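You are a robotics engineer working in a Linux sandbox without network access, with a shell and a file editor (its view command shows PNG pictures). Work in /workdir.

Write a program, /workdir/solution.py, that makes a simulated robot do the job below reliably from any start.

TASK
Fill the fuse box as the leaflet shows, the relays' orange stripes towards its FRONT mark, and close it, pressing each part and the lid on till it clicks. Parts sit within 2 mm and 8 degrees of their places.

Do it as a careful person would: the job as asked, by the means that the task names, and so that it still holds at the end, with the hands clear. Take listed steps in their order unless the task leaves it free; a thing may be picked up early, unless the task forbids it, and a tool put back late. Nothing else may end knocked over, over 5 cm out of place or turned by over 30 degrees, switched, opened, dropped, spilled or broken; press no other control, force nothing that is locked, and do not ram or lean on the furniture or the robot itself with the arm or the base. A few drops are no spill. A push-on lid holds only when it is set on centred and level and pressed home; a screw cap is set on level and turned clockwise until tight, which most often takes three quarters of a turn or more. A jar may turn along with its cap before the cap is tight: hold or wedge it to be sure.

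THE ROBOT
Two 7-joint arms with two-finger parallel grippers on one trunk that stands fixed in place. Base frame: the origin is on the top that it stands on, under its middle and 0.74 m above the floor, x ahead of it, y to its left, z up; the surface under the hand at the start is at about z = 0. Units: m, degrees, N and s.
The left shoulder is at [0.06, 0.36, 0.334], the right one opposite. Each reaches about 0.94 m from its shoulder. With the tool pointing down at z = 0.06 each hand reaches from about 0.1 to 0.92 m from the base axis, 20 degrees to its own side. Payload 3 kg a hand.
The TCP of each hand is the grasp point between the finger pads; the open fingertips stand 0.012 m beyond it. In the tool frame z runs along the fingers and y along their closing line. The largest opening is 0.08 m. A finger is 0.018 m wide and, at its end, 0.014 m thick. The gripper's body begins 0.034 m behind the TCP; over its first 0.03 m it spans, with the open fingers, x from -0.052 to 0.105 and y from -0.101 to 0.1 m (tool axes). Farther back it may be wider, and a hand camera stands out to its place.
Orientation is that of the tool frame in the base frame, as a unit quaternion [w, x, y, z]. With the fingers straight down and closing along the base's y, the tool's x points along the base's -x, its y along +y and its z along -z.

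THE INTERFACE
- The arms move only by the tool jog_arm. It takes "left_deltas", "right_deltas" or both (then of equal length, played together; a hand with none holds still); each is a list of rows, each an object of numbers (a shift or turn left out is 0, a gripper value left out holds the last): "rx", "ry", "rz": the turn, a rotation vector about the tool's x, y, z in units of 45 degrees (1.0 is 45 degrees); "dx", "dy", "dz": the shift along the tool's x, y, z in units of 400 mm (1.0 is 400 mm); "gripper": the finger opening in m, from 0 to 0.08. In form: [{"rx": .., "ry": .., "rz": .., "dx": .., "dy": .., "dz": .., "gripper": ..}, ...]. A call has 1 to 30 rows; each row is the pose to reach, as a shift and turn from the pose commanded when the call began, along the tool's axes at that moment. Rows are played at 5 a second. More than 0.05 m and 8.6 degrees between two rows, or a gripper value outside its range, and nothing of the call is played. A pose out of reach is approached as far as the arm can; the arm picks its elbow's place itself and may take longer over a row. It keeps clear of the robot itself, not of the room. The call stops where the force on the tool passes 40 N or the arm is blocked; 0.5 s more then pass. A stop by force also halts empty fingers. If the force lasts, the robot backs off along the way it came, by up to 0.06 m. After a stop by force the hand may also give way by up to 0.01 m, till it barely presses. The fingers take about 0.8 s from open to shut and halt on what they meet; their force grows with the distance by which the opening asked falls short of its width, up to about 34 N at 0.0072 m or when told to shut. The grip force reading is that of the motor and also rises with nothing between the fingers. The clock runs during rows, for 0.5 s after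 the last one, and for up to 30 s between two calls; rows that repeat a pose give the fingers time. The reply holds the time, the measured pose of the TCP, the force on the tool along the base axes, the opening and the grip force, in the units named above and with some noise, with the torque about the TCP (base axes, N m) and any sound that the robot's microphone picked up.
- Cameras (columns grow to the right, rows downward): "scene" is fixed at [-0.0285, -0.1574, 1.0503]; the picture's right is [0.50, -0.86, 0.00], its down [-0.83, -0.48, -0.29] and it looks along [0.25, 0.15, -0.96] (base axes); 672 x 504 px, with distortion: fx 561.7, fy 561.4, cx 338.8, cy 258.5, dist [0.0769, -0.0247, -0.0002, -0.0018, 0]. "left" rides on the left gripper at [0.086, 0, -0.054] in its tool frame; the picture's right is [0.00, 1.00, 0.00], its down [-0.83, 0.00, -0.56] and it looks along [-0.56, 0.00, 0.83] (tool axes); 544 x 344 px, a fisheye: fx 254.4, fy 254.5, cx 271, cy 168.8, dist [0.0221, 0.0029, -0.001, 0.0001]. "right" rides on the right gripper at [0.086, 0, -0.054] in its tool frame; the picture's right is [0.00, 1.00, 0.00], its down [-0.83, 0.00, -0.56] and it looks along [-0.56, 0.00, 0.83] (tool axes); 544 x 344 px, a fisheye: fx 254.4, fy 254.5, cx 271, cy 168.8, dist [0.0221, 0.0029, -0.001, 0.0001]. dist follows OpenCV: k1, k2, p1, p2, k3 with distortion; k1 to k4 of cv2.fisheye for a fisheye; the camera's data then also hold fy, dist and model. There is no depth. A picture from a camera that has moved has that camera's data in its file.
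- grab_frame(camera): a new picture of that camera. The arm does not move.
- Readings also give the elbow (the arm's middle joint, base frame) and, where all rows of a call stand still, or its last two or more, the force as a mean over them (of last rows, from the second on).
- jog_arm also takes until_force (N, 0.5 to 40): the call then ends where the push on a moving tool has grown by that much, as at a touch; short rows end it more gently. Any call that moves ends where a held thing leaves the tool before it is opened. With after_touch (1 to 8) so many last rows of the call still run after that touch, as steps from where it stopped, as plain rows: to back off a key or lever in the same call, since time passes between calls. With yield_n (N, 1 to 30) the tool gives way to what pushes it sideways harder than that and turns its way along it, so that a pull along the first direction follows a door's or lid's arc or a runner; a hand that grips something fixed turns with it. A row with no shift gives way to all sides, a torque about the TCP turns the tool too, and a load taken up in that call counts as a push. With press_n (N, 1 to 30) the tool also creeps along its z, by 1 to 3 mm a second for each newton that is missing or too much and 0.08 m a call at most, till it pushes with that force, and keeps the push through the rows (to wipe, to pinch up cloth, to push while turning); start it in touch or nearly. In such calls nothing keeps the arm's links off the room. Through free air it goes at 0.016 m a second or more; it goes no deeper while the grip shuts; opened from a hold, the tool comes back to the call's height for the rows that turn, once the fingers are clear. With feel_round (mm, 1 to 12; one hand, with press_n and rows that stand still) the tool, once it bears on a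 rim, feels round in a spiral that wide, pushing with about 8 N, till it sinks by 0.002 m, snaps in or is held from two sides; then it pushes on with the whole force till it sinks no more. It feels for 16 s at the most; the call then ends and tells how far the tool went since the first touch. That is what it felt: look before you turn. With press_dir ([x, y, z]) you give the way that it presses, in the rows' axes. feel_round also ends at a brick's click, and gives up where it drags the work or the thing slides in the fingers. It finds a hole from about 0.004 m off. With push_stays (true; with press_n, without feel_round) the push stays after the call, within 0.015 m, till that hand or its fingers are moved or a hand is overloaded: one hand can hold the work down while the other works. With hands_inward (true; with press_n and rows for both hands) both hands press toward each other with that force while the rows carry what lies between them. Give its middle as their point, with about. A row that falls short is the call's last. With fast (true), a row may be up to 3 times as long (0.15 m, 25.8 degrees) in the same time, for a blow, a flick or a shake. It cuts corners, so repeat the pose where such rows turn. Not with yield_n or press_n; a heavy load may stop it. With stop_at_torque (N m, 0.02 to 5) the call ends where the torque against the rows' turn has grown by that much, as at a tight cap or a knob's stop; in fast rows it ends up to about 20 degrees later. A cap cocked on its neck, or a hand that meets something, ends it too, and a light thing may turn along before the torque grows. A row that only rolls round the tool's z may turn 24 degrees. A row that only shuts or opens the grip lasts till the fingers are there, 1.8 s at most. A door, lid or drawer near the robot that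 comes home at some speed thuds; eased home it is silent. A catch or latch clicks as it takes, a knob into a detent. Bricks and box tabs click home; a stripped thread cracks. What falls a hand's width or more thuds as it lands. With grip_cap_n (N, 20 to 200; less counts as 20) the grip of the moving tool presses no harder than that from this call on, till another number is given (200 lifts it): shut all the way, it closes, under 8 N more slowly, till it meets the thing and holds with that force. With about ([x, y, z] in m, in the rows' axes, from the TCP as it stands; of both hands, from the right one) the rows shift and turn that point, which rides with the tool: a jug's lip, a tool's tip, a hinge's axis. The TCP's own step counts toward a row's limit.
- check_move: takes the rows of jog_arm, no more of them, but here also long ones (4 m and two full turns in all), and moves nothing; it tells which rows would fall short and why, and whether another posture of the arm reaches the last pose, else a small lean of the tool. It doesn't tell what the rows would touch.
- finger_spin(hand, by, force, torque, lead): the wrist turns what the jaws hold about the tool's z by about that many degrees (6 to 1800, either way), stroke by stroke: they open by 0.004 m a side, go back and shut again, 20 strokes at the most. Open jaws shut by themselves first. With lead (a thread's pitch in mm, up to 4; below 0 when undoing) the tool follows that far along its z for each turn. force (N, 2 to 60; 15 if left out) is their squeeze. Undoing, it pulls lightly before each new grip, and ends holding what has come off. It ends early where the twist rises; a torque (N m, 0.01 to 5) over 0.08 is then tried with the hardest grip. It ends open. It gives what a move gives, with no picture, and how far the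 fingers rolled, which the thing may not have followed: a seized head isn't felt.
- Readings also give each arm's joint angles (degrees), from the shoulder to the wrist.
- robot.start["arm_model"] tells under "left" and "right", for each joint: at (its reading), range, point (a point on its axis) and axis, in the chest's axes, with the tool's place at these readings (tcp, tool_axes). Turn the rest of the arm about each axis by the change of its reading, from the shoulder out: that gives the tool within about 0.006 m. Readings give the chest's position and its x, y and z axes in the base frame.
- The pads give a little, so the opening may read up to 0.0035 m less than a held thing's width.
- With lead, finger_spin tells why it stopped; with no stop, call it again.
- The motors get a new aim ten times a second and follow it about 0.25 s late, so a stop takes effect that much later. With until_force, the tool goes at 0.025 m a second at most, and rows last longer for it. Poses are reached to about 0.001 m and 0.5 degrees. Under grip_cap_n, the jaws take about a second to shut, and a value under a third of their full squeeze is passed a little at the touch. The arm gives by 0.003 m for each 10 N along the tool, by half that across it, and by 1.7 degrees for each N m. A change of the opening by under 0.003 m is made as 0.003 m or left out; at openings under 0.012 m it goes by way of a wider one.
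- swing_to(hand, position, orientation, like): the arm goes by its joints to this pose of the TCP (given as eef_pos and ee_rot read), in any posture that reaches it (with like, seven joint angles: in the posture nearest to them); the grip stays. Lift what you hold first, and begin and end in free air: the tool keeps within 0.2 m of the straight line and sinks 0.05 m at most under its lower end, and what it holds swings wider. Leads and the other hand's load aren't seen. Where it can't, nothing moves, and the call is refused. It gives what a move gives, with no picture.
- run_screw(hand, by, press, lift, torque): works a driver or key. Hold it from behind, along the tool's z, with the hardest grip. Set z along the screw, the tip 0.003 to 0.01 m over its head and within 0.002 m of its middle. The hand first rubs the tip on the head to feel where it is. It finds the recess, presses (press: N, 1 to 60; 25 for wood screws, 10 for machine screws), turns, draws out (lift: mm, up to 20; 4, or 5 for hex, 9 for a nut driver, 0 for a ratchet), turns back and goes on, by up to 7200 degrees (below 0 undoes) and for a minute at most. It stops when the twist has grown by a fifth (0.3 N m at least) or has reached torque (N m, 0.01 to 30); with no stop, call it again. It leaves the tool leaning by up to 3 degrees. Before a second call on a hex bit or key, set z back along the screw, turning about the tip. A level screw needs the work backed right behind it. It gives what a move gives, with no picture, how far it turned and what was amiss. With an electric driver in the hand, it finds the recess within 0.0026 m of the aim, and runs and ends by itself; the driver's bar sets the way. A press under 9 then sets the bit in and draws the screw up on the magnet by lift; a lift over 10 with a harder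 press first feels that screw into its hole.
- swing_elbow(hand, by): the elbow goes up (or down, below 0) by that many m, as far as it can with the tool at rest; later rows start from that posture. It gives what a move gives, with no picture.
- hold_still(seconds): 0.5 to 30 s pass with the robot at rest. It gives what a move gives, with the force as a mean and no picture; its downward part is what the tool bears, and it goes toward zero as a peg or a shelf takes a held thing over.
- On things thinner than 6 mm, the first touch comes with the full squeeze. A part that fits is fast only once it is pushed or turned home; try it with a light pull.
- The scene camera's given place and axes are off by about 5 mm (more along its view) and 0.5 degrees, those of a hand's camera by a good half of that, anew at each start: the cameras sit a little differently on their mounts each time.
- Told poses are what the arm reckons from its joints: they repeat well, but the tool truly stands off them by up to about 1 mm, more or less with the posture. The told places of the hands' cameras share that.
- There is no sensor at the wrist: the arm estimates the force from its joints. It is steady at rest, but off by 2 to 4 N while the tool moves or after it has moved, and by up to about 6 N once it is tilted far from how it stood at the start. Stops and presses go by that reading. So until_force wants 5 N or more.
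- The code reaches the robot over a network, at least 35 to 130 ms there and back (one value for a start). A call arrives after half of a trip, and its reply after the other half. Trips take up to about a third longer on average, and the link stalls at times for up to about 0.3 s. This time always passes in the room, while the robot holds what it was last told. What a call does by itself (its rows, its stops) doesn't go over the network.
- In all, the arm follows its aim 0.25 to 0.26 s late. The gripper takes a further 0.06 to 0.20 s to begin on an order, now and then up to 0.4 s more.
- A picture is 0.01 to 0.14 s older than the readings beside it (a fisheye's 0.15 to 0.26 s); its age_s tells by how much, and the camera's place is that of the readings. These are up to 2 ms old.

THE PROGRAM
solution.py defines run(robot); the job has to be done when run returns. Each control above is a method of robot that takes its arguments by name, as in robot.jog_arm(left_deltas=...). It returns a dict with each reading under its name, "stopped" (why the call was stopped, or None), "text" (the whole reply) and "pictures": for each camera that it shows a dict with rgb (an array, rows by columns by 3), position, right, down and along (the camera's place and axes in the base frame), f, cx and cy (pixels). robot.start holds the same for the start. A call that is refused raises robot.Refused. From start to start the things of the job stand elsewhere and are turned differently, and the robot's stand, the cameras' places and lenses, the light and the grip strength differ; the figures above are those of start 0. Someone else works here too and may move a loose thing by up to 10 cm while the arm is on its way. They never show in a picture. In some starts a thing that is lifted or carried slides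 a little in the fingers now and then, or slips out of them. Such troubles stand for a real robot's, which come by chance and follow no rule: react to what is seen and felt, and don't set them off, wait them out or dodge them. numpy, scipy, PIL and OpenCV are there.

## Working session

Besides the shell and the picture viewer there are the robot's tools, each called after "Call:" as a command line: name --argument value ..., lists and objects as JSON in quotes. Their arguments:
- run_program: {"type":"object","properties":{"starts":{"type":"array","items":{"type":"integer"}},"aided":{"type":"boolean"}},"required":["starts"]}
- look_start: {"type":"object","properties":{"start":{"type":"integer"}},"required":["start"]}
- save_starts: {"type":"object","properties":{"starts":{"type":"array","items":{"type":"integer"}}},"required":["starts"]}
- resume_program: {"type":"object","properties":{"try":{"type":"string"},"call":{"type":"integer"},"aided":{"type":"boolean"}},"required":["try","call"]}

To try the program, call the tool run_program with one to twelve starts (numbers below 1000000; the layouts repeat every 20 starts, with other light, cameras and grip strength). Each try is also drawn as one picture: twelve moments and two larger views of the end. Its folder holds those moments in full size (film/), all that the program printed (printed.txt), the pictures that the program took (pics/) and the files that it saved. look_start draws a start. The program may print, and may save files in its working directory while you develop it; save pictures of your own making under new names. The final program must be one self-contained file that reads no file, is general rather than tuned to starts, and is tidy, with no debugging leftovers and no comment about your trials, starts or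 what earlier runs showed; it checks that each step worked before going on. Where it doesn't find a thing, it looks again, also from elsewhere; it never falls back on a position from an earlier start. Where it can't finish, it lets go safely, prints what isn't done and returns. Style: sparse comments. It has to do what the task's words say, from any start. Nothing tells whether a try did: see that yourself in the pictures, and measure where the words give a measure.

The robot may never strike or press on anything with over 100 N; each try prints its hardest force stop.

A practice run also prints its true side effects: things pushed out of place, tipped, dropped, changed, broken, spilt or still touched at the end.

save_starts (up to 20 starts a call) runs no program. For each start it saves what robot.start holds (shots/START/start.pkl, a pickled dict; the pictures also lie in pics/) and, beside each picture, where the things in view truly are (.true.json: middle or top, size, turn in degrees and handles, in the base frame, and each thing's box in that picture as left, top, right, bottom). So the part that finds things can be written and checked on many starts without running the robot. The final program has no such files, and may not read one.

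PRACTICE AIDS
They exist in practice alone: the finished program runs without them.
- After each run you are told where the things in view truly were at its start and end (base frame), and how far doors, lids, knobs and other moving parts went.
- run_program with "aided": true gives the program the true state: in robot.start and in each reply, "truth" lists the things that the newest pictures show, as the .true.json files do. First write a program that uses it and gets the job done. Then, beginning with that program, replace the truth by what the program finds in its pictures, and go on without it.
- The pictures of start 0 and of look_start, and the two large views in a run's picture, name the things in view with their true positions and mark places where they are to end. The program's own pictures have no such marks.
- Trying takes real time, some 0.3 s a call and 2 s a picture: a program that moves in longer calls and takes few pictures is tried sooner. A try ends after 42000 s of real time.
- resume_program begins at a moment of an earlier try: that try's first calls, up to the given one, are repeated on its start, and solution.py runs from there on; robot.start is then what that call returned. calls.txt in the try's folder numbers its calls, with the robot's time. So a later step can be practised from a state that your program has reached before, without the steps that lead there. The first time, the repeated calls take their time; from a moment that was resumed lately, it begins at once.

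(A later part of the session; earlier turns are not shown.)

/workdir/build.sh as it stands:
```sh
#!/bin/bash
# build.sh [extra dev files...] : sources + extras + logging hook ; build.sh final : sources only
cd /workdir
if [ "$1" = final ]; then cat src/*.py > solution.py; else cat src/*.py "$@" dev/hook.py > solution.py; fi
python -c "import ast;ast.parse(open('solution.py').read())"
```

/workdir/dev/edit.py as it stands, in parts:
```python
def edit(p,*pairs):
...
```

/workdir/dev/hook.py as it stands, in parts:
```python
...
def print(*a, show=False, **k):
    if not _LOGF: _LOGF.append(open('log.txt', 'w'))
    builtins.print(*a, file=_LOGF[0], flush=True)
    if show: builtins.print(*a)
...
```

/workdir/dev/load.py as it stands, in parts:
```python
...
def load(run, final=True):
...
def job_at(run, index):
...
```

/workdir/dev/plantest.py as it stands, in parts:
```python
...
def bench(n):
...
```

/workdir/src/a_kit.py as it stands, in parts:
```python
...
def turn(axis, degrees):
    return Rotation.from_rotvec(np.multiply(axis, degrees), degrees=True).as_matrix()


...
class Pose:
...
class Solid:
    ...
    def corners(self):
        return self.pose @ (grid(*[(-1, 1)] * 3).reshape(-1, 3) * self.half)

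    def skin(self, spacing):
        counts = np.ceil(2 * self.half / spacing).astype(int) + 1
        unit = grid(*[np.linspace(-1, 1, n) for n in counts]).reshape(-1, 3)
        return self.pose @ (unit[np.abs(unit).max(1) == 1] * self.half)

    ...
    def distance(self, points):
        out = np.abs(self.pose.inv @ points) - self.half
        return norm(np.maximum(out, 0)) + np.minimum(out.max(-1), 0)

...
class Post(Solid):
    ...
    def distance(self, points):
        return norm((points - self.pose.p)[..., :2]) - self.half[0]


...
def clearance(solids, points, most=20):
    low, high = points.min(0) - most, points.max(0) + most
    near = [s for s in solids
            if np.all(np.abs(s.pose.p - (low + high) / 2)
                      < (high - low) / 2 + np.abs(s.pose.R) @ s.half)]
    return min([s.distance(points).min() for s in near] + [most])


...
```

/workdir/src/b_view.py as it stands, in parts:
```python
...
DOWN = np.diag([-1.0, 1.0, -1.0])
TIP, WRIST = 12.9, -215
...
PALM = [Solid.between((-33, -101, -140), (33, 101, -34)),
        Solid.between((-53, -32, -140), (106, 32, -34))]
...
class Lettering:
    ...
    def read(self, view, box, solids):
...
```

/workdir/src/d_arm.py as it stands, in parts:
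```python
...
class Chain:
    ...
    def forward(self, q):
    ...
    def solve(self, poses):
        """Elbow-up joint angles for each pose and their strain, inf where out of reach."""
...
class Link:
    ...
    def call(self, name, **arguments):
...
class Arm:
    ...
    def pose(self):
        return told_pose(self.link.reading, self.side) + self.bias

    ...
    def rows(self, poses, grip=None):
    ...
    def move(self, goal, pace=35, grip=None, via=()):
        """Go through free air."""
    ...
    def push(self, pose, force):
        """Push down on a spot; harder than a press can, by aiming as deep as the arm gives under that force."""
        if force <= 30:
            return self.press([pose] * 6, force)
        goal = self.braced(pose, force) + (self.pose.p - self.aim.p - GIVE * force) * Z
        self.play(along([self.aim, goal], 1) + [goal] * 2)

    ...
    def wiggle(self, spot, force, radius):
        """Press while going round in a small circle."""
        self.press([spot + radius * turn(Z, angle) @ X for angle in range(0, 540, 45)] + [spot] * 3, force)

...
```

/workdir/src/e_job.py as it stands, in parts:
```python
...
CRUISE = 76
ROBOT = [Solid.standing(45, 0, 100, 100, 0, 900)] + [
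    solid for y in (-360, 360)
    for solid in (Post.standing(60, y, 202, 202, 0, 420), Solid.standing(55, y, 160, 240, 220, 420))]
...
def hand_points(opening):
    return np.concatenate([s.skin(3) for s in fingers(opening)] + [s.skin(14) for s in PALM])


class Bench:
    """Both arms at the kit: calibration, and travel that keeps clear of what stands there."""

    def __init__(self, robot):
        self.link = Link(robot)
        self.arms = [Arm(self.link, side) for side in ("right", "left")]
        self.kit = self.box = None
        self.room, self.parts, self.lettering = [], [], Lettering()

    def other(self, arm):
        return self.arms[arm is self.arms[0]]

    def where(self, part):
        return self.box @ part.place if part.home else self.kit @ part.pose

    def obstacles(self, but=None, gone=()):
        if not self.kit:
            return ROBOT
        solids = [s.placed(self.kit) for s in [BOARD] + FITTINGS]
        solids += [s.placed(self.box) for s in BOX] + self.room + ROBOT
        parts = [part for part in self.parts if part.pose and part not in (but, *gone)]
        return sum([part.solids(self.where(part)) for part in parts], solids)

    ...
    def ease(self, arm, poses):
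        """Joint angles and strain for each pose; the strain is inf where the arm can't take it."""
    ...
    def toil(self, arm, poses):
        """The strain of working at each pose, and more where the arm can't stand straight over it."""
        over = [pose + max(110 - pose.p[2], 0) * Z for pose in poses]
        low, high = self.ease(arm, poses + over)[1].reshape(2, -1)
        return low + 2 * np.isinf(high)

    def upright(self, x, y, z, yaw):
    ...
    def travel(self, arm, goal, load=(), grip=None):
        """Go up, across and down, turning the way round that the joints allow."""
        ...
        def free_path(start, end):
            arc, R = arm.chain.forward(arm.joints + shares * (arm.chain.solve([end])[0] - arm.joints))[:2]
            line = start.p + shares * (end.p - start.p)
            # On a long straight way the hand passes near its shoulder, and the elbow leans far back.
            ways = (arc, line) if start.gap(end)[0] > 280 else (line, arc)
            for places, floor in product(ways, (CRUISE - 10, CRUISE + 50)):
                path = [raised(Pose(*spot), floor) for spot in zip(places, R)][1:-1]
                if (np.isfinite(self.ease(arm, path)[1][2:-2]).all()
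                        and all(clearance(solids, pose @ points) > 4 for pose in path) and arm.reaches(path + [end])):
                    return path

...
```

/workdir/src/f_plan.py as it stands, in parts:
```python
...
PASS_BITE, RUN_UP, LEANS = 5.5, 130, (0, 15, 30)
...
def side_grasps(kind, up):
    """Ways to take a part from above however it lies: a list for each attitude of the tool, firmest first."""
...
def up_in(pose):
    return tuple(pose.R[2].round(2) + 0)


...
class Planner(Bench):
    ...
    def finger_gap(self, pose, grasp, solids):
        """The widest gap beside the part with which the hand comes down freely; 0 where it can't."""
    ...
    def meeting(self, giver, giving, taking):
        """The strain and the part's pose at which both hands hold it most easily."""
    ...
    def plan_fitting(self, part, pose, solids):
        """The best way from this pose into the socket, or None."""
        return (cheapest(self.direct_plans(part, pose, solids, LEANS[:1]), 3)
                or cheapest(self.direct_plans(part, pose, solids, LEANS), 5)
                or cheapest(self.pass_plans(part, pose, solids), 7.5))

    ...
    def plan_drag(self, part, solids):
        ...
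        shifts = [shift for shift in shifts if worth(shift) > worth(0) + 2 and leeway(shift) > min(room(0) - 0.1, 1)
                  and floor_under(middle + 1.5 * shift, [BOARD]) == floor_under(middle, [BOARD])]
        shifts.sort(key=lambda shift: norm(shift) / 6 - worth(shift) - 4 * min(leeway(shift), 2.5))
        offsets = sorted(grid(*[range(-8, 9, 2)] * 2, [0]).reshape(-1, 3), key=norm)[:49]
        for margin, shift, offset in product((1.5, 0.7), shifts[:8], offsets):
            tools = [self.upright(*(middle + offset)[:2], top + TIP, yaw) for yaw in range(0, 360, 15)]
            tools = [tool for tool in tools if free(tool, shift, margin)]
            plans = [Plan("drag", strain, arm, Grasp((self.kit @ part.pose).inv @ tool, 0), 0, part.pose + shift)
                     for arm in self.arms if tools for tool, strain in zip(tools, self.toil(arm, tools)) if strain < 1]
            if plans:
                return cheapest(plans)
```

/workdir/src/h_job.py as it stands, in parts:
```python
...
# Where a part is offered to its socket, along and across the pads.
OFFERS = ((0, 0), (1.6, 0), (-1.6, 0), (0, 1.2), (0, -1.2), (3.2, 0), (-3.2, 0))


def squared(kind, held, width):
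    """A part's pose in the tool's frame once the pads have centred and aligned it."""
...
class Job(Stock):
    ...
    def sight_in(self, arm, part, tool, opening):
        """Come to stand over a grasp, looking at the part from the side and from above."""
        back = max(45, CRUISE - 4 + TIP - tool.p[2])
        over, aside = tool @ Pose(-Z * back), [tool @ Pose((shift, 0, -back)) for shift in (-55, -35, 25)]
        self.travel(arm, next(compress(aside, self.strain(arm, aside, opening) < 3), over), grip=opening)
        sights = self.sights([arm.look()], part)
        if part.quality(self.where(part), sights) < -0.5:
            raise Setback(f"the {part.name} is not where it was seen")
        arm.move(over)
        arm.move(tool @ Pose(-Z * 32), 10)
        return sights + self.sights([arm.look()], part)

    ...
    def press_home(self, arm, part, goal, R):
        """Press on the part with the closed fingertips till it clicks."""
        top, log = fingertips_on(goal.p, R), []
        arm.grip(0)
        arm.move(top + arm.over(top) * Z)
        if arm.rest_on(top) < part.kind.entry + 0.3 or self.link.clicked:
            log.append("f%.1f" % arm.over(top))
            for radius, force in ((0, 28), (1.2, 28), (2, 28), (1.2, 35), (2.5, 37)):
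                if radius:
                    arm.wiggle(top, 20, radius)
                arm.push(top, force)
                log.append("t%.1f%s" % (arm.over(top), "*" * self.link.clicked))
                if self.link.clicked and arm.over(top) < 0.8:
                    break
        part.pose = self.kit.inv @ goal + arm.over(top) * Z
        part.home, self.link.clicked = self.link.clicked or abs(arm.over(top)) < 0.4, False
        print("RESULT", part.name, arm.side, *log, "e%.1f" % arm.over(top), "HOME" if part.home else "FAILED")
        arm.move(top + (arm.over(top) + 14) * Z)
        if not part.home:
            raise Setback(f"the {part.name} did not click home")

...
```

```bash
cd /workdir && cat > dev/x.py <<'E'
exec(open('dev/load.py').read())
j2=job_at('034_start321',34); S=pickle.load(open('runs/034_start321/log.pkl','rb'))['states'][34]; print(S['tag'])
part=[p for p in j2.parts if p.name in S['tag'] and not p.home][0]
plan=j2.plan_fitting(part,part.pose,j2.obstacles(but=part)); print(plan.action,plan.arm.side,plan.cost,plan.meeting.p)
j=j2; r=j.other(plan.arm)
goal=plan.meeting @ plan.taking.tool @ Pose(-RUN_UP * Z)
print('goal',goal.p,goal.R[:,2], 'ease',np.degrees(j.ease(r,[goal])[0]).round(), j.ease(r,[goal])[1])
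shares=np.linspace(0,1,15)[:,None]
q0=r.chain.solve([r.home])[0][0]
arc,R=r.chain.forward(q0+shares*(r.chain.solve([goal])[0]-q0))[:2]
line=r.home.p+shares*(goal.p-r.home.p)
for P in (arc,line):
    path=[Pose(*s) for s in zip(P,R)]
    q,s=j.ease(r,path); print(np.c_[P.round(),np.degrees(q).round(),s,[clearance(j.obstacles(),p@hand_points(13)) for p in path]][::2])
E
python dev/x.py; sed -n 744,748p runs/034_start321/log.txt | cut -c1-200; grep -n " l jog" runs/034_start321/log.txt | awk -F: '$1<744' | tail -1 | cut -c1-150
```

```text
advance yellow blade fuse
pass right 3.5659258296939007 [380.   0. 300.]
goal [464.14  97.16 348.58] [-0.61 -0.71 -0.35] ease [[ 10.   7.   1. 119.  55. 100.  23.]] [0.]
[[572. 360. 430.   0.  -9.  -0. 115.   0.  75.  -0.   0.  20.]
 [558. 321. 401.   2.  -7.  -0. 115.   8.  78.   3.   0.  20.]
 [543. 281. 379.   3.  -5.  -0. 116.  16.  82.   7.   0.  20.]
 [526. 241. 362.   5.  -2.  -0. 117.  24.  85.  10.   0.  20.]
 [509. 202. 351.   6.  -0.  -0. 117.  32.  89.  13.   0.  20.]
 [492. 164. 346.   8.   2.   0. 118.  40.  92.  17.  inf  20.]
 [477. 129. 345.   9.   4.   0. 119.  47.  96.  20.   0.  20.]
 [464.  97. 349.  10.   7.   1. 119.  55. 100.  23.   0.  20.]]
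[[572. 360. 430.   0.  -9.  -0. 115.   0.  75.  -0.   0.  20.]
 [556. 322. 418.   2.  -8.  -0. 113.   8.  81.   3.   0.  20.]
 [541. 285. 407.   3.  -6.  -0. 113.  16.  86.   7.   0.  20.]
 [526. 247. 395.   4.  -4.  -0. 113.  23.  90.  11.   0.  20.]
 [510. 210. 383.   5.  -1.  -0. 114.  31.  93.  15.  inf  20.]
 [495. 172. 372.   7.   1.   0. 115.  39.  96.  18.  inf  20.]
 [479. 135. 360.   8.   4.   0. 117.  47.  98.  21.  inf  20.]
 [464.  97. 349.  10.   7.   1. 119.  55. 100.  23.   0.  20.]]
  609 1104s r jog27 p[438.3 -88.7 333. ] r[71.3 12.1 54.4] F[ 2  3 -1] w17.9 J[ 23   4 -11 125  57  97 -68]  
SETBACK no free way for the left hand
  610 1105s r jog5 p[ 456.6 -110.2  343.3] r[71.4 12.2 54.6] F[2 2 0] w17.9 J[ 21   6 -12 121  55 101 -68]  
  612 1110s r jog17 p[425.4 192.5  89.8] r[ 0.5 -0.4 60. ] F[0 0 0] w17.9 J[ 63  38  -7 101   7  41  -8]  
  613 1112s r jog7 p[426.1 192.4  37.9] r[ 0.4 -0.7 60. ] F[1 2 1] w17.9 J[ 63  44  -7 100   8  36  -9]  
727:  594 1074s l jog12 p[572.1 360.3 429. ] r[ 0.   0.1 -0.2] F[-2 -1 -2] w0.0 J[  1  -9  -1 114   0  75   0]  
```

```bash
cd /workdir && for r in 034_start332 034_start321; do grep -B17 "did not close" runs/$r/log.txt | cut -c1-170 | sed -E 's/J\[.*\]//' | grep -v "view"; done
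```

```text
CHECK 32 advance yellow blade fuse call 530
PLAN yellow blade fuse aside left 7.6
  531 910s l jog2 p[268.7  31.   88.3] r[  0.4   0.2 179.8] F[ 0 -1 -2] w0.0   
  533 914s l jog15 p[ 282.  -216.    90.6] r[  14.6    9.8 -110. ] F[ 0  0 -1] w22.0   
  534 916s l jog6 p[ 281.8 -216.1   68.1] r[  14.6    9.8 -110.1] F[-1 -1  0] w22.0   
  536 918s l jog6 p[ 301.1 -166.3   82.5] r[  14.6    9.8 -110.1] F[ 1  0 -1] w22.0   
  537 919s l jog4 p[ 302.6 -160.    58.2] r[  14.6    9.8 -110.1] F[ 1  0 -1] w22.0   
first 0.85
measure yellow blade fuse flat q0.90 rough [ 0.4 -0.2  0. ] [ 0.  -0.  -1.6] fine [0.6 0.2 0. ] [-0.  -0.  -0.1]
  539 922s l jog4 p[ 304.7 -155.8   42.6] r[  14.6    9.8 -110.1] F[1 0 0] w22.0   
  540 924s l jog11 p[ 305.7 -154.2   34. ] r[  14.6    9.8 -110.1] F[ 0 -1 -1] w22.0  stopped in row 10 (left hand): the force on the tool c
  541 926s l jog3 p[ 305.8 -154.4   42.8] r[  14.6    9.8 -110.1] F[ 0  0 -1] w22.0   
  542 928s l jog11 p[ 307.3 -150.7   28.1] r[  14.6    9.8 -110.1] F[ 1 -1 -1] w22.0   
  543 930s l jog2 p[ 307.3 -151.    29. ] r[  14.4    9.8 -110.1] F[1 0 3] w11.3   
  544 931s l jog2 p[ 307.5 -151.4   28.4] r[  14.4    9.8 -110. ] F[ 2 -1  0] w27.0   
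SETBACK the fingers did not close on the yellow blade fuse
--
  833 1483s l jog2 p[268.  -80.8  82.1] r[ -0.4   0.2 179.8] F[0 1 0] w0.0   
  834 1484s l jog2 p[267.  -79.7  85.1] r[ -0.4   0.2 179.8] F[-1  2 -1] w0.0   
CHECK 49 advance blue blade fuse call 834
PLAN blue blade fuse aside left 5.9
  835 1491s l jog2 p[266.9 -79.7  89.3] r[ -0.4   0.2 179.8] F[0 2 0] w0.0   
  837 1495s l jog18 p[ 288.4 -272.6   88.6] r[ -0.1   0.1 -89. ] F[ 0  1 -2] w27.0   
  838 1496s l jog2 p[ 288.8 -272.4   85.4] r[ -0.1   0.1 -89. ] F[ 1 -1  1] w27.0   
  840 1499s l jog6 p[ 287.7 -217.6   84.8] r[ -0.1   0.1 -89. ] F[0 0 1] w27.0   
  841 1500s l jog4 p[ 287.7 -217.8   57.5] r[ -0.1   0.1 -89. ] F[0 2 0] w27.0   
first 0.48
measure blue blade fuse flat q0.85 rough [ 2.5 -1.9  0. ] [-0.  -0.  -4.9] fine [ 2.4 -0.8  0. ] [ 0.  -0.  -0.6]
  843 1503s l jog4 p[ 290.1 -218.2   41.6] r[ -0.1   0.1 -89.6] F[-2  0  0] w27.0   
  844 1505s l jog11 p[ 290.3 -218.9   26.3] r[ -0.1   0.1 -89.6] F[-1 -1  0] w27.0   
  845 1507s l jog2 p[ 290.4 -218.3   26.9] r[ -0.1  -0.1 -89.6] F[ 1 -1  3] w11.3   
  846 1508s l jog2 p[ 290.3 -218.6   25.9] r[ -0.1  -0.1 -89.6] F[-1  1  1] w27.3   
SETBACK the fingers did not close on the blue blade fuse
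RESULT red blade fuse left f0.3 t0.0* e0.0 HOME
  723 1308s l jog2 p[219.9 -22.8  83.7] r[   0.2   -0.2 -180. ] F[-1  0 -1] w0.0   
CHECK 43 advance green blade fuse call 723
PLAN green blade fuse aside left 7.0
  724 1320s l jog2 p[219.9 -22.6  87.7] r[ -0.4   0.  179.9] F[-1  0 -2] w0.0   
  726 1324s l jog16 p[ 294.6 -206.2   90.1] r[  13.7   10.5 -104.3] F[-1  1 -1] w26.9   
  727 1325s l jog6 p[ 294.5 -206.5   68.2] r[  13.7   10.5 -104.3] F[-1  1  2] w26.9   
  729 1328s l jog6 p[ 309.1 -154.6   81.8] r[  13.7   10.5 -104.3] F[-1  2 -2] w26.9   
  730 1329s l jog4 p[ 310.5 -148.8   58. ] r[  13.7   10.5 -104.3] F[0 0 0] w26.9   
first 0.77
measure green blade fuse flat q0.85 rough [ 0.7 -0.2 -0. ] [-0.  0. -0.] fine [ 0.6  0.3 -0. ] [-0.   0.   0.2]
  732 1332s l jog4 p[ 312.  -144.4   42.2] r[  13.7   10.5 -103.9] F[-1  0 -1] w26.9   
  733 1334s l jog11 p[ 313.4 -140.4   26.9] r[  13.7   10.5 -103.9] F[ 1  0 -1] w26.9   
  734 1336s l jog2 p[ 313.4 -140.5   27.4] r[  13.7   10.5 -103.9] F[0 1 1] w10.9   
  735 1337s l jog2 p[ 313.4 -140.5   26.4] r[  13.7   10.5 -103.9] F[ 0  0 -1] w26.9   
SETBACK the fingers did not close on the green blade fuse
```

```bash
cd /workdir && cat > dev/e1.py <<'E'
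exec(open('dev/edit.py').read())
edit('src/h_job.py',
 ('''            for radius, force in ((0, 28), (1.2, 28), (2, 28), (1.2, 35), (2.5, 37)):
                if radius:
                    arm.wiggle(top, 20, radius)''',
  '''            for radius, light, force in PRESSES:
                if radius:
                    arm.wiggle(top, light, radius)'''),
 ('''(-3.2, 0))
''', '''(-3.2, 0))
# Tries at pressing a part home: the radius and force of a wiggle that frees it, then the push.
PRESSES = ((0, 0, 28), (2, 7, 28), (3.5, 7, 28), (2, 20, 28), (5, 7, 35), (3.5, 14, 37))
'''))
edit('src/e_job.py',
 ('''        """The strain of working at each pose, and more where the arm can't stand straight over it."""''',
  '''        """The strain of working at each pose; more where the hand can't stand over it, or is near a shoulder."""'''),
 ('''        return low + 2 * np.isinf(high)
''', '''        corners = np.array([pose @ np.concatenate([solid.corners() for solid in PALM]) for pose in over])
        room = np.min([solid.distance(corners).min(1) for solid in ROBOT], 0)
        return low + 2 * np.isinf(high) + np.clip(1 - room / 40, 0, 1)
'''),
 ('''            for places, floor in product(ways, (CRUISE - 10, CRUISE + 50)):''',
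  '''            for places, floor in product((*ways, line - 70 * np.sin(np.pi * shares) * X), (CRUISE - 10, CRUISE + 50)):'''))
E
python dev/e1.py && sed -i 's/^        corners = np.array(\[pose @ np.concatenate(\[solid.corners() for solid in PALM\]) for pose in over\])/        palm = np.concatenate([solid.corners() for solid in PALM])\n        corners = np.array([pose @ palm for pose in over])/' src/e_job.py && ./build.sh && (python dev/plantest.py 2 10 > /tmp/a & python dev/plantest.py 0 7 > /tmp/b; wait); cat /tmp/a /tmp/b
```

```text
2 red blade fu drag 0.0 l op12/0 gc0.00 yaw-149 tilt0 tip17.0 [ 21. -12.   0.] 25s
2 black cube r aside 3.2 r op36/28 gc0.55 yaw-179 tilt15 tip26.5 [175. 235.  36.] 34s
2 pink cartrid pass 2.2 l op22/14 gc0.54 yaw-93 tilt0 tip19.0 w14 4s
2 red blade fu fit 3.2 l op13/5 gc0.98 yaw0 tilt30 tip25.5 1s
2 blue blade f fit 2.6 r op13/5 gc0.98 yaw0 tilt30 tip25.5 1s
2 orange blade fit 3.7 r op27/19 gc1.33 yaw90 tilt30 tip25.5 1s
2 red blade fu aside 5.9 l op27/19 gc0.72 yaw133 tilt0 tip12.8 [175. 160.  15.] 10s
2 red blade fu pass 4.1 l op27/19 gc1.27 yaw43 tilt0 tip12.8 w5 1s
2 r0.9 r0.9 r0.9 r1.6 r1.9 r1.0 r1.0 r1.4 l1.1 l1.1 l2.2 l1.5 l2.2 l2.2 r1.6
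10 pink cartrid pass 2.1 l op22/14 gc0.56 yaw-159 tilt0 tip19.0 w12 4s
10 r0.9 r0.9 r1.5 r0.9 r1.1 r0.9 r1.0 r1.0 l1.0 l1.0 r1.0 r1.0 r1.1 r1.0 l1.2 r1.0 l1.0 l1.0 r0.8
0 blue blade f drag 0.0 l op12/0 gc0.00 yaw0 tilt0 tip17.0 [15.  4.  0.] 58s
0 green cartri aside 3.1 l op22/14 gc0.50 yaw-71 tilt0 tip19.0 [175. 160.  18.] 35s
0 green cartri pass 1.9 l op22/14 gc0.43 yaw-131 tilt0 tip15.5 w12 2s
0 red cartridg pass 2.2 r op22/14 gc0.56 yaw-153 tilt0 tip19.0 w12 3s
0 blue blade f pass 4.4 l op27/19 gc1.27 yaw-46 tilt0 tip12.8 w5 1s
0 r0.9 r0.9 r0.9 r0.9 r1.0 l1.0 l1.0 l1.0 l1.0 l1.5 l1.3 l1.1 l1.0 l1.3 l1.0 l1.0 r0.8
7 green cartri pass 2.1 l op22/14 gc0.56 yaw-161 tilt0 tip19.0 w12 2s
7 pink cartrid pass 2.1 l op22/14 gc0.56 yaw-122 tilt0 tip19.0 w12 4s
7 r0.9 r0.9 r0.9 r0.9 r0.9 r0.9 l1.0 l1.0 l1.0 r1.1 r1.2 l1.2 l1.0 l1.0 l1.0 l1.0 l1.0 l0.8
```

```bash
cd /workdir && sed -i 's/zip(tools, self.toil(arm, tools)) if strain < 1\]/zip(tools, self.toil(arm, tools)) if strain < 1.5]/' src/f_plan.py && grep -c "strain < 1.5\]" src/f_plan.py && ./build.sh
```

```text
1
```

Call:
run_program --starts '[344,346,353,339]' --aided true

```text
start 344: the program ran to its end; ended at 1085 s after 664 calls; force stops 3, the hardest at 43 N; side effects: none; picture: runs/039_start344/film.png
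truly, at the start (base frame, m): black cube relay middle [0.347, 0.175, 0.031], turned -90.0 degrees; grey cube relay middle [0.417, 0.175, 0.031], turned -90.0 degrees; black cube relay middle [0.277, 0.175, 0.031], turned -90.0 degrees; blue micro relay middle [0.417, 0.108, 0.031], turned -90.0 degrees; white micro relay middle [0.277, 0.108, 0.031], turned -90.0 degrees; blue micro relay middle [0.347, 0.108, 0.031], turned -90.0 degrees; green cartridge fuse middle [0.464, -0.227, 0.018], turned -32.0 degrees; pink cartridge fuse middle [0.432, -0.22, 0.023], turned -90.0 degrees; yellow cartridge fuse middle [0.482, -0.288, 0.023], turned -90.0 degrees; blue cartridge fuse middle [0.432, -0.31, 0.023], turned -90.0 degrees; red cartridge fuse middle [0.432, -0.265, 0.023], turned -90.0 degrees; red blade fuse middle [0.352, -0.248, 0.023], turned -90.0 degrees; blue blade fuse middle [0.277, -0.284, 0.023], turned -90.0 degrees; orange blade fuse middle [0.352, -0.32, 0.023], turned -90.0 degrees; yellow blade fuse middle [0.277, -0.212, 0.023], turned -90.0 degrees; red blade fuse middle [0.277, -0.32, 0.023], turned -90.0 degrees
truly, at the end (base frame, m): black cube relay middle [0.348, 0.025, 0.045], turned -90.0 degrees; grey cube relay middle [0.348, -0.019, 0.045], turned -90.0 degrees; black cube relay middle [0.348, -0.063, 0.045], turned -90.0 degrees; white micro relay middle [0.348, -0.127, 0.045], turned -90.0 degrees; blue micro relay middle [0.348, -0.099, 0.045], turned -90.0 degrees; green cartridge fuse middle [0.307, 0.026, 0.052], turned 90.0 degrees; pink cartridge fuse middle [0.307, -0.017, 0.052], turned -90.0 degrees; yellow cartridge fuse middle [0.307, -0.06, 0.052], turned -90.0 degrees; red blade fuse middle [0.269, 0.034, 0.049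], turned -90.0 degrees; blue blade fuse middle [0.269, -0.155, 0.049], turned -90.0 degrees; orange blade fuse middle [0.269, -0.02, 0.049], turned -90.0 degrees; yellow blade fuse middle [0.269, -0.047, 0.049], turned -90.0 degrees; red blade fuse middle [0.269, -0.074, 0.049], turned -90.0 degrees; green blade fuse middle [0.269, -0.101, 0.049], turned -90.0 degrees; brown blade fuse middle [0.269, -0.128, 0.049], turned -90.0 degrees; blue blade fuse middle [0.269, 0.007, 0.049], turned -90.0 degrees
LID [] [306.72 -60.21  -0.  ]
real 1488 cpu 59 views 85

start 346: the program ran to its end; ended at 1171 s after 695 calls; force stops 1, the hardest at 40 N; side effects: none; picture: runs/039_start346/film.png
truly, at the start (base frame, m): black cube relay middle [0.347, 0.225, 0.031], turned -90.0 degrees; grey cube relay middle [0.417, 0.225, 0.031], turned -90.0 degrees; black cube relay middle [0.277, 0.225, 0.031], turned -90.0 degrees; blue micro relay middle [0.417, 0.158, 0.031], turned -90.0 degrees; white micro relay middle [0.277, 0.158, 0.031], turned -90.0 degrees; blue micro relay middle [0.347, 0.158, 0.031], turned -90.0 degrees; green cartridge fuse middle [0.482, -0.192, 0.023], turned -90.0 degrees; pink cartridge fuse middle [0.432, -0.17, 0.023], turned -90.0 degrees; yellow cartridge fuse middle [0.482, -0.238, 0.023], turned -90.0 degrees; blue cartridge fuse middle [0.432, -0.26, 0.023], turned -90.0 degrees; red cartridge fuse middle [0.451, -0.208, 0.018], turned 0.0 degrees; red blade fuse middle [0.352, -0.198, 0.023], turned -90.0 degrees; blue blade fuse middle [0.277, -0.234, 0.023], turned -90.0 degrees; orange blade fuse middle [0.352, -0.27, 0.023], turned -90.0 degrees; yellow blade fuse middle [0.277, -0.162, 0.023],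 turned -90.0 degrees; red blade fuse middle [0.277, -0.27, 0.023], turned -90.0 degrees
truly, at the end (base frame, m): black cube relay middle [0.348, -0.012, 0.045], turned -90.0 degrees; grey cube relay middle [0.348, 0.032, 0.045], turned -90.0 degrees; black cube relay middle [0.348, 0.076, 0.045], turned -90.0 degrees; white micro relay middle [0.348, -0.076, 0.045], turned -90.0 degrees; blue micro relay middle [0.348, -0.048, 0.045], turned -90.0 degrees; green cartridge fuse middle [0.307, 0.076, 0.052], turned -90.0 degrees; pink cartridge fuse middle [0.307, 0.033, 0.052], turned -90.0 degrees; yellow cartridge fuse middle [0.307, -0.01, 0.052], turned -90.0 degrees; red blade fuse middle [0.269, 0.084, 0.049], turned -90.0 degrees; orange blade fuse middle [0.269, 0.03, 0.049], turned -90.0 degrees; yellow blade fuse middle [0.269, 0.003, 0.049], turned -90.0 degrees; red blade fuse middle [0.269, -0.024, 0.049], turned -90.0 degrees; green blade fuse middle [0.269, -0.051, 0.049], turned -90.0 degrees; brown blade fuse middle [0.269, -0.078, 0.049], turned -90.0 degrees; blue blade fuse middle [0.269, 0.057, 0.049], turned -90.0 degrees; clear fuse box lid middle [0.306, -0.01, 0.064], turned -90.0 degrees
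LID [] [305.9  -10.95  -0.  ]
real 1691 cpu 58 views 85

start 353: the program ran to its end; ended at 1374 s after 793 calls; force stops 0; side effects: none; picture: runs/039_start353/film.png
truly, at the start (base frame, m): black cube relay middle [0.297, 0.225, 0.031], turned -90.0 degrees; grey cube relay middle [0.367, 0.225, 0.031], turned -90.0 degrees; black cube relay middle [0.227, 0.225, 0.031], turned -90.0 degrees; blue micro relay middle [0.367, 0.158, 0.031], turned -90.0 degrees; white micro relay middle [0.227, 0.158, 0.031], turned -90.0 degrees; blue micro relay middle [0.297, 0.158, 0.031], turned -90.0 degrees; green cartridge fuse middle [0.432, -0.192, 0.023], turned -90.0 degrees; pink cartridge fuse middle [0.382, -0.17, 0.023], turned -90.0 degrees; yellow cartridge fuse middle [0.432, -0.238, 0.023], turned -90.0 degrees; blue cartridge fuse middle [0.363, -0.254, 0.018], turned -5.0 degrees; red cartridge fuse middle [0.382, -0.215, 0.023], turned -90.0 degrees; red blade fuse middle [0.302, -0.198, 0.023], turned -90.0 degrees; blue blade fuse middle [0.227, -0.234, 0.023], turned -90.0 degrees; orange blade fuse middle [0.302, -0.27, 0.023], turned -90.0 degrees; yellow blade fuse middle [0.199, -0.162, 0.015], turned 149.0 degrees; red blade fuse middle [0.227, -0.27, 0.023], turned -90.0 degrees
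truly, at the end (base frame, m): black cube relay middle [0.298, -0.013, 0.045], turned -89.0 degrees; grey cube relay middle [0.298, 0.031, 0.045], turned -90.0 degrees; black cube relay middle [0.298, 0.075, 0.045], turned -89.0 degrees; white micro relay middle [0.298, -0.077, 0.045], turned -90.0 degrees; blue micro relay middle [0.298, -0.049, 0.045], turned -89.0 degrees; green cartridge fuse middle [0.257, 0.076, 0.052], turned -90.0 degrees; pink cartridge fuse middle [0.257, 0.032, 0.052], turned -90.0 degrees; yellow cartridge fuse middle [0.257, -0.011, 0.052], turned -90.0 degrees; red cartridge fuse middle [0.258, -0.097, 0.052], turned -90.0 degrees; red blade fuse middle [0.219, 0.083, 0.049], turned -90.0 degrees; blue blade fuse middle [0.22, -0.106, 0.049], turned -90.0 degrees; orange blade fuse middle [0.219, 0.029, 0.049], turned -90.0 degrees; yellow blade fuse middle [0.219, 0.002, 0.049], turned 90.0 degrees; red blade fuse middle [0.219, -0.025, 0.049], turned -90.0 degrees; green blade fuse middle [0.22, -0.052, 0.049], turned -90.0 degrees; brown blade fuse middle [0.22, -0.079, 0.049], turned -90.0 degrees
SETBACK the fingers met something beside the yellow blade fuse
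LID [] [256.55 -11.48  -0.  ]
real 1812 cpu 99 views 97

start 339: the program ran to its end; ended at 1294 s after 727 calls; force stops 0; side effects: none; picture: runs/039_start339/film.png
truly, at the start (base frame, m): black cube relay middle [0.297, 0.125, 0.031], turned -90.0 degrees; grey cube relay middle [0.367, 0.125, 0.031], turned -90.0 degrees; black cube relay middle [0.227, 0.125, 0.031], turned -90.0 degrees; blue micro relay middle [0.367, 0.058, 0.031], turned -90.0 degrees; white micro relay middle [0.227, 0.058, 0.031], turned -90.0 degrees; blue micro relay middle [0.297, 0.058, 0.031], turned -90.0 degrees; green cartridge fuse middle [0.432, -0.292, 0.023], turned -90.0 degrees; pink cartridge fuse middle [0.382, -0.27, 0.023], turned -90.0 degrees; yellow cartridge fuse middle [0.432, -0.338, 0.023], turned -90.0 degrees; blue cartridge fuse middle [0.382, -0.36, 0.023], turned -90.0 degrees; red cartridge fuse middle [0.382, -0.315, 0.023], turned -90.0 degrees; red blade fuse middle [0.302, -0.298, 0.023], turned -90.0 degrees; blue blade fuse middle [0.25, -0.344, 0.015], turned 150.0 degrees; orange blade fuse middle [0.302, -0.37, 0.023], turned -90.0 degrees; yellow blade fuse middle [0.227, -0.262, 0.023], turned -90.0 degrees; red blade fuse middle [0.23, -0.418, 0.003], turned 115.0 degrees
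truly, at the end (base frame, m): black cube relay middle [0.297, -0.113, 0.045], turned -90.0 degrees; grey cube relay middle [0.297, -0.069, 0.045], turned -90.0 degrees; black cube relay middle [0.297, -0.025, 0.045], turned -90.0 degrees; blue micro relay middle [0.297, -0.205, 0.045], turned -90.0 degrees; white micro relay middle [0.297, -0.177, 0.045], turned -90.0 degrees; blue micro relay middle [0.297, -0.149, 0.045], turned -90.0 degrees; green cartridge fuse middle [0.256, -0.024, 0.052], turned -90.0 degrees; pink cartridge fuse middle [0.256, -0.068, 0.052], turned -90.0 degrees; yellow cartridge fuse middle [0.256, -0.111, 0.052], turned -89.0 degrees; blue cartridge fuse middle [0.256, -0.154, 0.052], turned -90.0 degrees; red cartridge fuse middle [0.256, -0.197, 0.052], turned -90.0 degrees; red blade fuse middle [0.218, -0.016, 0.049], turned -90.0 degrees; blue blade fuse middle [0.263, -0.351, 0.015], turned 176.0 degrees; orange blade fuse middle [0.218, -0.07, 0.049], turned -90.0 degrees; yellow blade fuse middle [0.218, -0.097, 0.049], turned -90.0 degrees; red blade fuse middle [0.23, -0.418, 0.003], turned 115.0 degrees
SETBACK no room for the left hand
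SETBACK no room for the left hand
SETBACK no room for the left hand
SETBACK no room for the left hand
SETBACK no room for the left hand
SETBACK no room for the left hand
SETBACK no room for the left hand
SETBACK no room for the left hand
SETBACK no room for the left hand
SETBACK no room for the left hand
Stopped: the red blade fuse could not be fitted (no room for the left hand). Not fitted: red blade fuse, green blade fuse, brown blade fuse, blue blade fuse, black lid
real 1557 cpu 157 views 91
```

```bash
cd /workdir; for r in 039_start344 039_start346 039_start353 039_start339; do echo == $r; grep -E "^RESULT" runs/$r/log.txt | sed -E 's/RESULT //; s/ (blade|cartridge|cube|micro) (fuse|relay)/ \1/; s/ HOME//' | awk '{ if (NF>6 || /FAILED/ || /lid/) print }'; done; n=$(grep -n -m1 "no room" runs/039_start339/log.txt | cut -d: -f1); sed -n "$((n-6)),$((n+22))p" runs/039_start339/log.txt | cut -c1-170
```

```text
== 039_start344
brown blade left f3.2 t2.1 t1.9 t0.2* e0.2
black lid left f0.2 t0.2* e0.2
== 039_start346
yellow blade left f4.1 t2.0* t0.2* e0.2
green blade left f5.7 t2.1 t0.2* e0.2
brown blade left f5.6 t2.4 t2.3 t0.3* e0.3
blue blade left f4.3 t2.5 t2.4 t2.5 t0.6* e0.6
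black lid left f1.4 t0.5* e0.5
== 039_start353
orange blade left f2.6 t2.3 t2.1 t0.5* e0.5
blue blade left f3.7 t2.5 t0.1* e0.1
black lid left f0.6 t0.5* e0.5
== 039_start339
red blade left f6.4 t5.4 t2.1 t0.1* e0.1
orange blade left f6.0 t5.2 t2.6 t0.4* e0.4
yellow blade left f6.0 t2.4 t2.2 t0.4* e0.4
  560 996s l jog15 p[218.1 -97.2  72.2] r[   0.4    0.4 -179.9] F[0 2 6] w0.0 J[ 48  20  20 139 -19  23 -95]  ['heard: snap']
  561 998s l jog6 p[217.9 -97.5  70.8] r[   0.7   -0.4 -180. ] F[-2  5 28] w0.0 J[ 48  20  20 140 -19  22 -95]  
RESULT yellow blade fuse left f6.0 t2.4 t2.2 t0.4* e0.4 HOME
  562 999s l jog2 p[217.5 -97.5  84.5] r[   0.4    0.4 -179.9] F[2 0 1] w0.0 J[ 47  18  22 140 -17  24 -96]  
CHECK 33 advance red blade fuse call 562
PLAN red blade fuse aside left 6.3
SETBACK no room for the left hand
  563 1007s l jog5 p[217.7 -97.  114.3] r[   0.4    0.2 -179.9] F[2 0 1] w0.0 J[  44   14   25  140  -13   28 -100]  
  565 1013s l jog30 p[ 275.6 -109.5  179. ] r[-0.1  0.1 -0.1] F[0 2 1] w79.9 J[ 58   8   8 134  -2  38  66]  
  566 view 73
box 19 [ 0.36 -0.07 -0.16] [ 0.79 -1.22 -0.16]
board [(299, array([ 0.53, -0.58, -0.03])), (300, array([ 0.53, -0.57, -0.03]))]
CHECK 34 search red blade fuse call 566
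  568 1020s l jog17 p[ 288.  -365.6  119.1] r[ -0.3  -0.  -90.4] F[1 1 4] w79.9 J[ 61  55  17  68 -16  59 -11]  
  569 view 74
  check left hand would fall short: row 12, 13, 14 (row 12: the arm would meet the other arm; short by 0.004 m and 3.0 degrees; no clear p
  check left hand would fall short: row 12, 13, 14 (row 12: the arm would meet the other arm; short by 0.004 m and 3.0 degrees; no clear p
  573 1024s l jog13 p[ 388.  -106.4  230.2] r[  3.6  -0.7 -60.3] F[ 1 -1  2] w79.9 J[ 43  11  13 120  -8  50   0]  
  574 1027s l jog13 p[489.3 152.4 340.1] r[  3.6  -0.1 -27.1] F[ 0 -2  1] w79.9 J[ 27 -12   0 131  -4  62   2]  
  575 1030s l jog11 p[569.8 359.6 428.9] r[ 0.   0.1 -0.1] F[ 0 -2  2] w79.9 J[ 17 -10 -16 115  -3  75   2]  
  check left hand would fall short: row 14 (row 14: the arm would meet the other arm; short by 0.043 m and 8.0 degrees; no clear posture r
  check left hand would fall short: row 14 (row 14: the arm would meet the other arm; short by 0.043 m and 8.0 degrees; no clear posture r
  check left hand would fall short: row 14 (row 14: the arm would meet the other arm; short by 0.06 m and 12.0 degrees; no clear posture r
  check left hand would fall short: row 14 (row 14: the arm would meet the other arm; short by 0.06 m and 12.0 degrees; no clear posture r
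measure red blade fuse  q0.55 rough [1.2 0.5 0.4] [ 0.8  0.  -0.5] fine [1.5 0.5 0.5] [0.1 0.2 0. ]
CHECK 35 advance red blade fuse call 579
PLAN red blade fuse aside left 6.8
SETBACK no room for the left hand
  581 1043s l jog23 p[ 276.  -110.8  179.2] r[ 0.3 -0.2 -0.2] F[3 2 3] w79.9 J[ 47   9  18 133  -5  39  69]  
```

```bash
cd /workdir && cat > dev/e1.py <<'E'
exec(open('dev/edit.py').read())
edit('src/e_job.py',
 ('''        corners = np.array([pose @ palm for pose in over])
        room = np.min([solid.distance(corners).min(1) for solid in ROBOT], 0)
        return low + 2 * np.isinf(high) + np.clip(1 - room / 40, 0, 1)
''', '''        corners = np.array([standing_off(pose) @ palm for pose in poses])
        room = np.min([solid.distance(corners).min(1) for solid in ROBOT], 0)
        return low + 2 * np.isinf(high) + np.where(room > 4, np.maximum(1 - room / 40, 0), np.inf)
'''),
 ('''palm = np.concatenate([solid.corners() for solid in PALM])''', '''palm = np.concatenate([solid.skin(35) for solid in PALM])'''),
 ('''class Bench:''', '''def standing_off(tool):
    """The pose from which the hand comes down to a grasp."""
    return tool @ Pose(-Z * max(45, CRUISE - 4 + TIP - tool.p[2]))


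class Bench:'''))
edit('src/h_job.py',
 ('''        back = max(45, CRUISE - 4 + TIP - tool.p[2])
        over, aside = tool @ Pose(-Z * back), [tool @ Pose((shift, 0, -back)) for shift in (-55, -35, 25)]
''', '''        over = standing_off(tool)
        aside = [over @ Pose(shift * X) for shift in (-55, -35, 25)]
'''))
E
python dev/e1.py && sed -i 's/corners = np.array(\[standing_off/points = np.array([standing_off/; s/solid.distance(corners).min(1) for solid in ROBOT/solid.distance(points).min(1) for solid in ROBOT/' src/e_job.py && ./build.sh && (python dev/plantest.py 2 10 17 > /tmp/a & python dev/plantest.py 19 13 8 > /tmp/b; wait); cat /tmp/a /tmp/b
```

```text
2 red blade fu drag 0.0 l op12/0 gc0.00 yaw-149 tilt0 tip17.0 [ 21. -12.   0.] 28s
2 black cube r aside 3.0 r op36/28 gc0.53 yaw-179 tilt30 tip26.5 [175. 210.  36.] 6s
2 pink cartrid pass 2.2 l op22/14 gc0.54 yaw-93 tilt0 tip19.0 w14 4s
2 red blade fu fit 3.0 l op13/5 gc0.98 yaw0 tilt30 tip25.5 0s
2 orange blade fit 3.5 r op27/19 gc1.33 yaw90 tilt30 tip25.5 1s
2 red blade fu aside 5.9 l op27/19 gc0.72 yaw133 tilt0 tip12.8 [175. 160.  15.] 11s
2 red blade fu pass 4.1 l op27/19 gc1.27 yaw43 tilt0 tip12.8 w5 1s
2 r0.9 r0.9 l1.2 r1.6 r2.4 r1.0 r1.0 r1.4 l1.1 l1.1 r2.4 l2.2 l1.5 l2.2 l2.2 r1.6
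10 pink cartrid pass 2.1 l op22/14 gc0.56 yaw-159 tilt0 tip19.0 w12 5s
10 r0.9 r0.9 r1.5 r0.9 r1.1 r0.9 r1.0 r1.0 l1.0 l1.0 r1.0 r1.0 r1.1 r1.0 l1.2 r1.0 l1.0 l1.0 r0.8
17 pink cartrid pass 2.1 l op22/14 gc0.56 yaw-78 tilt0 tip19.0 w12 5s
17 blue blade f aside 6.3 l op22/19 gc1.02 yaw10 tilt0 tip12.8 [175. 160.  14.] 8s
17 blue blade f pass 3.6 r op27/19 gc1.27 yaw40 tilt0 tip12.8 w5 1s
17 r0.9 r0.9 r1.1 r1.1 r1.3 l0.9 l1.0 l1.0 l1.0 l1.0 l1.1 l1.4 l1.0 l1.0 l1.6 l1.0 l1.1 l0.8
19 FAIL no way to take the red blade fuse
19 blue blade f drag 0.0 l op12/0 gc0.00 yaw179 tilt0 tip17.0 [14. -8.  0.] 14s
19 blue blade f aside 6.6 l op27/19 gc0.73 yaw148 tilt0 tip12.8 [150. 185.  14.] 8s
19 blue blade f pass 3.8 r op27/19 gc1.27 yaw148 tilt0 tip12.8 w5 1s
19 r0.9 l0.9 r1.1 l0.9 l1.3 l0.9 l1.0 l1.0 l1.0 l1.0 l1.1 l1.0 l1.0 l1.0 l1.2 l1.0 l1.6 l0.8
13 yellow blade aside 6.4 l op27/19 gc1.16 yaw-32 tilt15 tip12.8 [175. 160.  14.] 20s
13 blue cartrid pass 2.2 l op22/14 gc0.56 yaw-94 tilt0 tip19.0 w12 4s
13 red blade fu fit 2.5 l op13/5 gc0.98 yaw0 tilt30 tip25.5 0s
13 yellow blade pass 3.6 r op27/19 gc1.27 yaw-32 tilt0 tip12.8 w5 1s
13 r0.9 r0.9 r2.0 r0.9 r1.0 l1.0 r1.0 l1.0 l1.0 l1.0 l1.3 l1.1 l1.0 l1.0 l1.0 l1.1 l0.8
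8 blue blade f drag 0.9 l op12/0 gc0.00 yaw-89 tilt0 tip17.0 [24.  0.  0.] 11s
8 blue blade f pass 4.4 l op27/19 gc1.27 yaw171 tilt0 tip12.8 w5 0s
8 r0.9 r0.9 r0.9 r0.9 r1.0 l1.0 r1.0 l1.0 l1.0 l1.0 l1.0 l1.7 l1.3 l1.1 l1.0 l1.3 l1.0 l1.0 l0.8
```

```bash
cd /workdir && cat > dev/x.py <<'E'
exec(open('dev/plantest.py').read().split("if __name__")[0])
b=bench(19); p=b.parts[15]; pose=b.kit@p.pose; print(pose.p,pose.R)
palm = np.concatenate([solid.skin(35) for solid in PALM])
solids=b.obstacles(but=p)
for alike in filter(None,side_grasps(p.kind,up_in(p.pose))):
    t=pose@alike[0].tool
    room=[round(s.distance(standing_off(t)@palm).min()) for s in ROBOT[1:3]]
    print('yaw%d tilt%d'%(np.degrees(np.arctan2(-t.R[1,0],-t.R[0,0])),np.degrees(np.arccos(-t.R[2,2]-1e-9))),t.R[:2,2],'w',alike[0].width,'c%.2f'%alike[0].cost,[(np.degrees(b.ease(a,[t])[0][0,[1,3,5,6]]).round(),b.ease(a,[t])[1].round(1)) for a in b.arms],room,b.finger_gap(pose,alike[0],solids))
E
python dev/x.py | sed 's/array//g'
```

```text
[ 224.97 -410.93    2.5 ] [[ 0.82 -0.   -0.57]
 [ 0.57 -0.    0.82]
 [ 0.   -1.    0.  ]]
yaw-55 tilt0 [-0. -0.] w 19.0 c0.72 [(([  9., 174., -19.,  37.]), ([inf])), (([77., 40., 63., 23.]), ([0.1]))] [-19, -5] 0
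yaw-55 tilt15 [-0.15  0.21] w 19.0 c1.04 [(([ 12., 174.,  12., -23.]), ([inf])), (([73., 46., 72., 21.]), ([inf]))] [-1, 26] 0
yaw-55 tilt15 [ 0.15 -0.21] w 19.0 c1.04 [(([ -94.,  174.,  120., -150.]), ([inf])), (([65., 68., 34., 30.]), ([0.]))] [-45, -2] 0
yaw124 tilt0 [-0. -0.] w 19.0 c0.72 [(([   9.,  174.,  -19., -143.]), ([inf])), (([  77.,   40.,   63., -157.]), ([0.1]))] [8, -5] 4
yaw124 tilt15 [-0.15  0.21] w 19.0 c1.04 [(([  12.,  174.,   10., -202.]), ([inf])), (([  73.,   46.,   72., -159.]), ([inf]))] [36, 26] 4
yaw124 tilt15 [ 0.15 -0.21] w 19.0 c1.04 [(([-93., 174., 118.,  30.]), ([inf])), (([  65.,   68.,   34., -150.]), ([0.]))] [-45, -2] 0
yaw34 tilt0 [-0. -0.] w 19.0 c1.02 [(([ 10., 174., -19., -54.]), ([inf])), (([ 81.,  34.,  66., 111.]), ([0.7]))] [-15, -5] 0
yaw34 tilt15 [-0.21 -0.15] w 19.0 c1.43 [(([ 12., 173.,  13.,  20.]), ([inf])), (([72., 52., 53., 99.]), ([0.2]))] [9, 32] 0
yaw34 tilt15 [0.21 0.15] w 19.0 c1.43 [(([ -51.,  174.,  -33., -119.]), ([inf])), (([ 87.,  21.,  79., 117.]), ([inf]))] [-52, 2] 0
yaw-145 tilt0 [-0. -0.] w 19.0 c1.02 [(([ 13., 174., -21., 114.]), ([inf])), (([ 81.,  34.,  66., -67.]), ([0.2]))] [-15, 11] 0
yaw-145 tilt15 [-0.21 -0.15] w 19.0 c1.43 [(([  12.,  173.,   13., -160.]), ([inf])), (([ 72.,  52.,  52., -79.]), ([0.]))] [9, 54] 0
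yaw-145 tilt15 [0.21 0.15] w 19.0 c1.43 [(([-51., 174., -33.,  61.]), ([inf])), (([ 88.,  20.,  79., -62.]), ([inf]))] [-52, 2] 0
```

```bash
cd /workdir && cat > dev/exp7.py <<'E'


def run(robot):
    job = Job(robot); R, L = job.arms
    R.move(Pose((570, -360, 430), DOWN)); L.move(Pose((570, 360, 430), DOWN))
    palm = np.concatenate([solid.skin(10) for solid in PALM])
    for arm, y, yaw in ((L, -411, 124), (L, -411, -145), (L, -300, 90), (L, -330, 0), (R, 325, 0), (R, 275, -179), (R, 275, 0), (R, 275, 90)):
        start = Pose((380, y, 100), turn(Z, yaw) @ DOWN)
        job.travel(arm, start)
        out = []
        for z in (20, 60, 85, 110, 140):
            xs = np.arange(300, 154, -5)
            poses = [Pose((x, y, z), start.R) for x in xs]
            text = job.link.call("check_move", **{arm.side + "_deltas": arm.rows(poses)})["text"]
            if 'fall short' in text:
                k = int(text.split('row ')[1].split(',')[0].split(' ')[0]) - 1
                out.append('z%d x%d %s [%s]' % (z, xs[k], text.split('(row')[1].split(':')[1].split(';')[0][-14:], ' '.join('%.0f' % s.distance(poses[k] @ palm).min() for s in (ROBOT[1:3] if y < 0 else ROBOT[3:]))))
            else: out.append('z%d free' % z)
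        print(arm.side[0], y, yaw, ' | '.join(out), show=True)
        job.travel(arm, arm.home)
E
./build.sh dev/exp7.py
```

```text
(no output)
```

Call:
run_program --starts '[339]' --aided true

```text
start 339: the program ran to its end; ended at 10 s after 16 calls; force stops 0; side effects: none; picture: runs/040_start339/film.png
truly, at the start (base frame, m): black cube relay middle [0.297, 0.125, 0.031], turned -90.0 degrees; grey cube relay middle [0.367, 0.125, 0.031], turned -90.0 degrees; black cube relay middle [0.227, 0.125, 0.031], turned -90.0 degrees; blue micro relay middle [0.367, 0.058, 0.031], turned -90.0 degrees; white micro relay middle [0.227, 0.058, 0.031], turned -90.0 degrees; blue micro relay middle [0.297, 0.058, 0.031], turned -90.0 degrees; green cartridge fuse middle [0.432, -0.292, 0.023], turned -90.0 degrees; pink cartridge fuse middle [0.382, -0.27, 0.023], turned -90.0 degrees; yellow cartridge fuse middle [0.432, -0.338, 0.023], turned -90.0 degrees; blue cartridge fuse middle [0.382, -0.36, 0.023], turned -90.0 degrees; red cartridge fuse middle [0.382, -0.315, 0.023], turned -90.0 degrees; red blade fuse middle [0.302, -0.298, 0.023], turned -90.0 degrees; blue blade fuse middle [0.25, -0.344, 0.015], turned 150.0 degrees; orange blade fuse middle [0.302, -0.37, 0.023], turned -90.0 degrees; yellow blade fuse middle [0.227, -0.262, 0.023], turned -90.0 degrees; red blade fuse middle [0.23, -0.418, 0.003], turned 115.0 degrees
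truly, at the end (base frame, m): black cube relay middle [0.297, 0.125, 0.031], turned -90.0 degrees; grey cube relay middle [0.367, 0.125, 0.031], turned -90.0 degrees; black cube relay middle [0.227, 0.125, 0.031], turned -90.0 degrees; blue micro relay middle [0.367, 0.058, 0.031], turned -90.0 degrees; white micro relay middle [0.227, 0.058, 0.031], turned -90.0 degrees; blue micro relay middle [0.297, 0.058, 0.031], turned -90.0 degrees; green cartridge fuse middle [0.432, -0.292, 0.023], turned -90.0 degrees; pink cartridge fuse middle [0.382, -0.27, 0.023], turned -90.0 degrees; yellow cartridge fuse middle [0.432, -0.338, 0.023], turned -90.0 degrees; blue cartridge fuse middle [0.382, -0.36, 0.023], turned -90.0 degrees; red cartridge fuse middle [0.382, -0.315, 0.023], turned -90.0 degrees; red blade fuse middle [0.302, -0.298, 0.023], turned -90.0 degrees; blue blade fuse middle [0.25, -0.344, 0.015], turned 150.0 degrees; orange blade fuse middle [0.302, -0.37, 0.023], turned -90.0 degrees; yellow blade fuse middle [0.227, -0.262, 0.023], turned -90.0 degrees; red blade fuse middle [0.23, -0.418, 0.003], turned 115.0 degrees
Traceback (most recent call last):
  File "solution.py", line 1961, in run
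    _run(robot)
  File "solution.py", line 1860, in run
    job.travel(arm, start)
  File "solution.py", line 1044, in travel
    return self.travel(arm, goal, load, grip)
  File "solution.py", line 1041, in travel
    raise Setback(f"no free way for the {arm.side} hand")
<run_path>.Setback: no free way for the left hand

real 8 cpu 0 views 0
```

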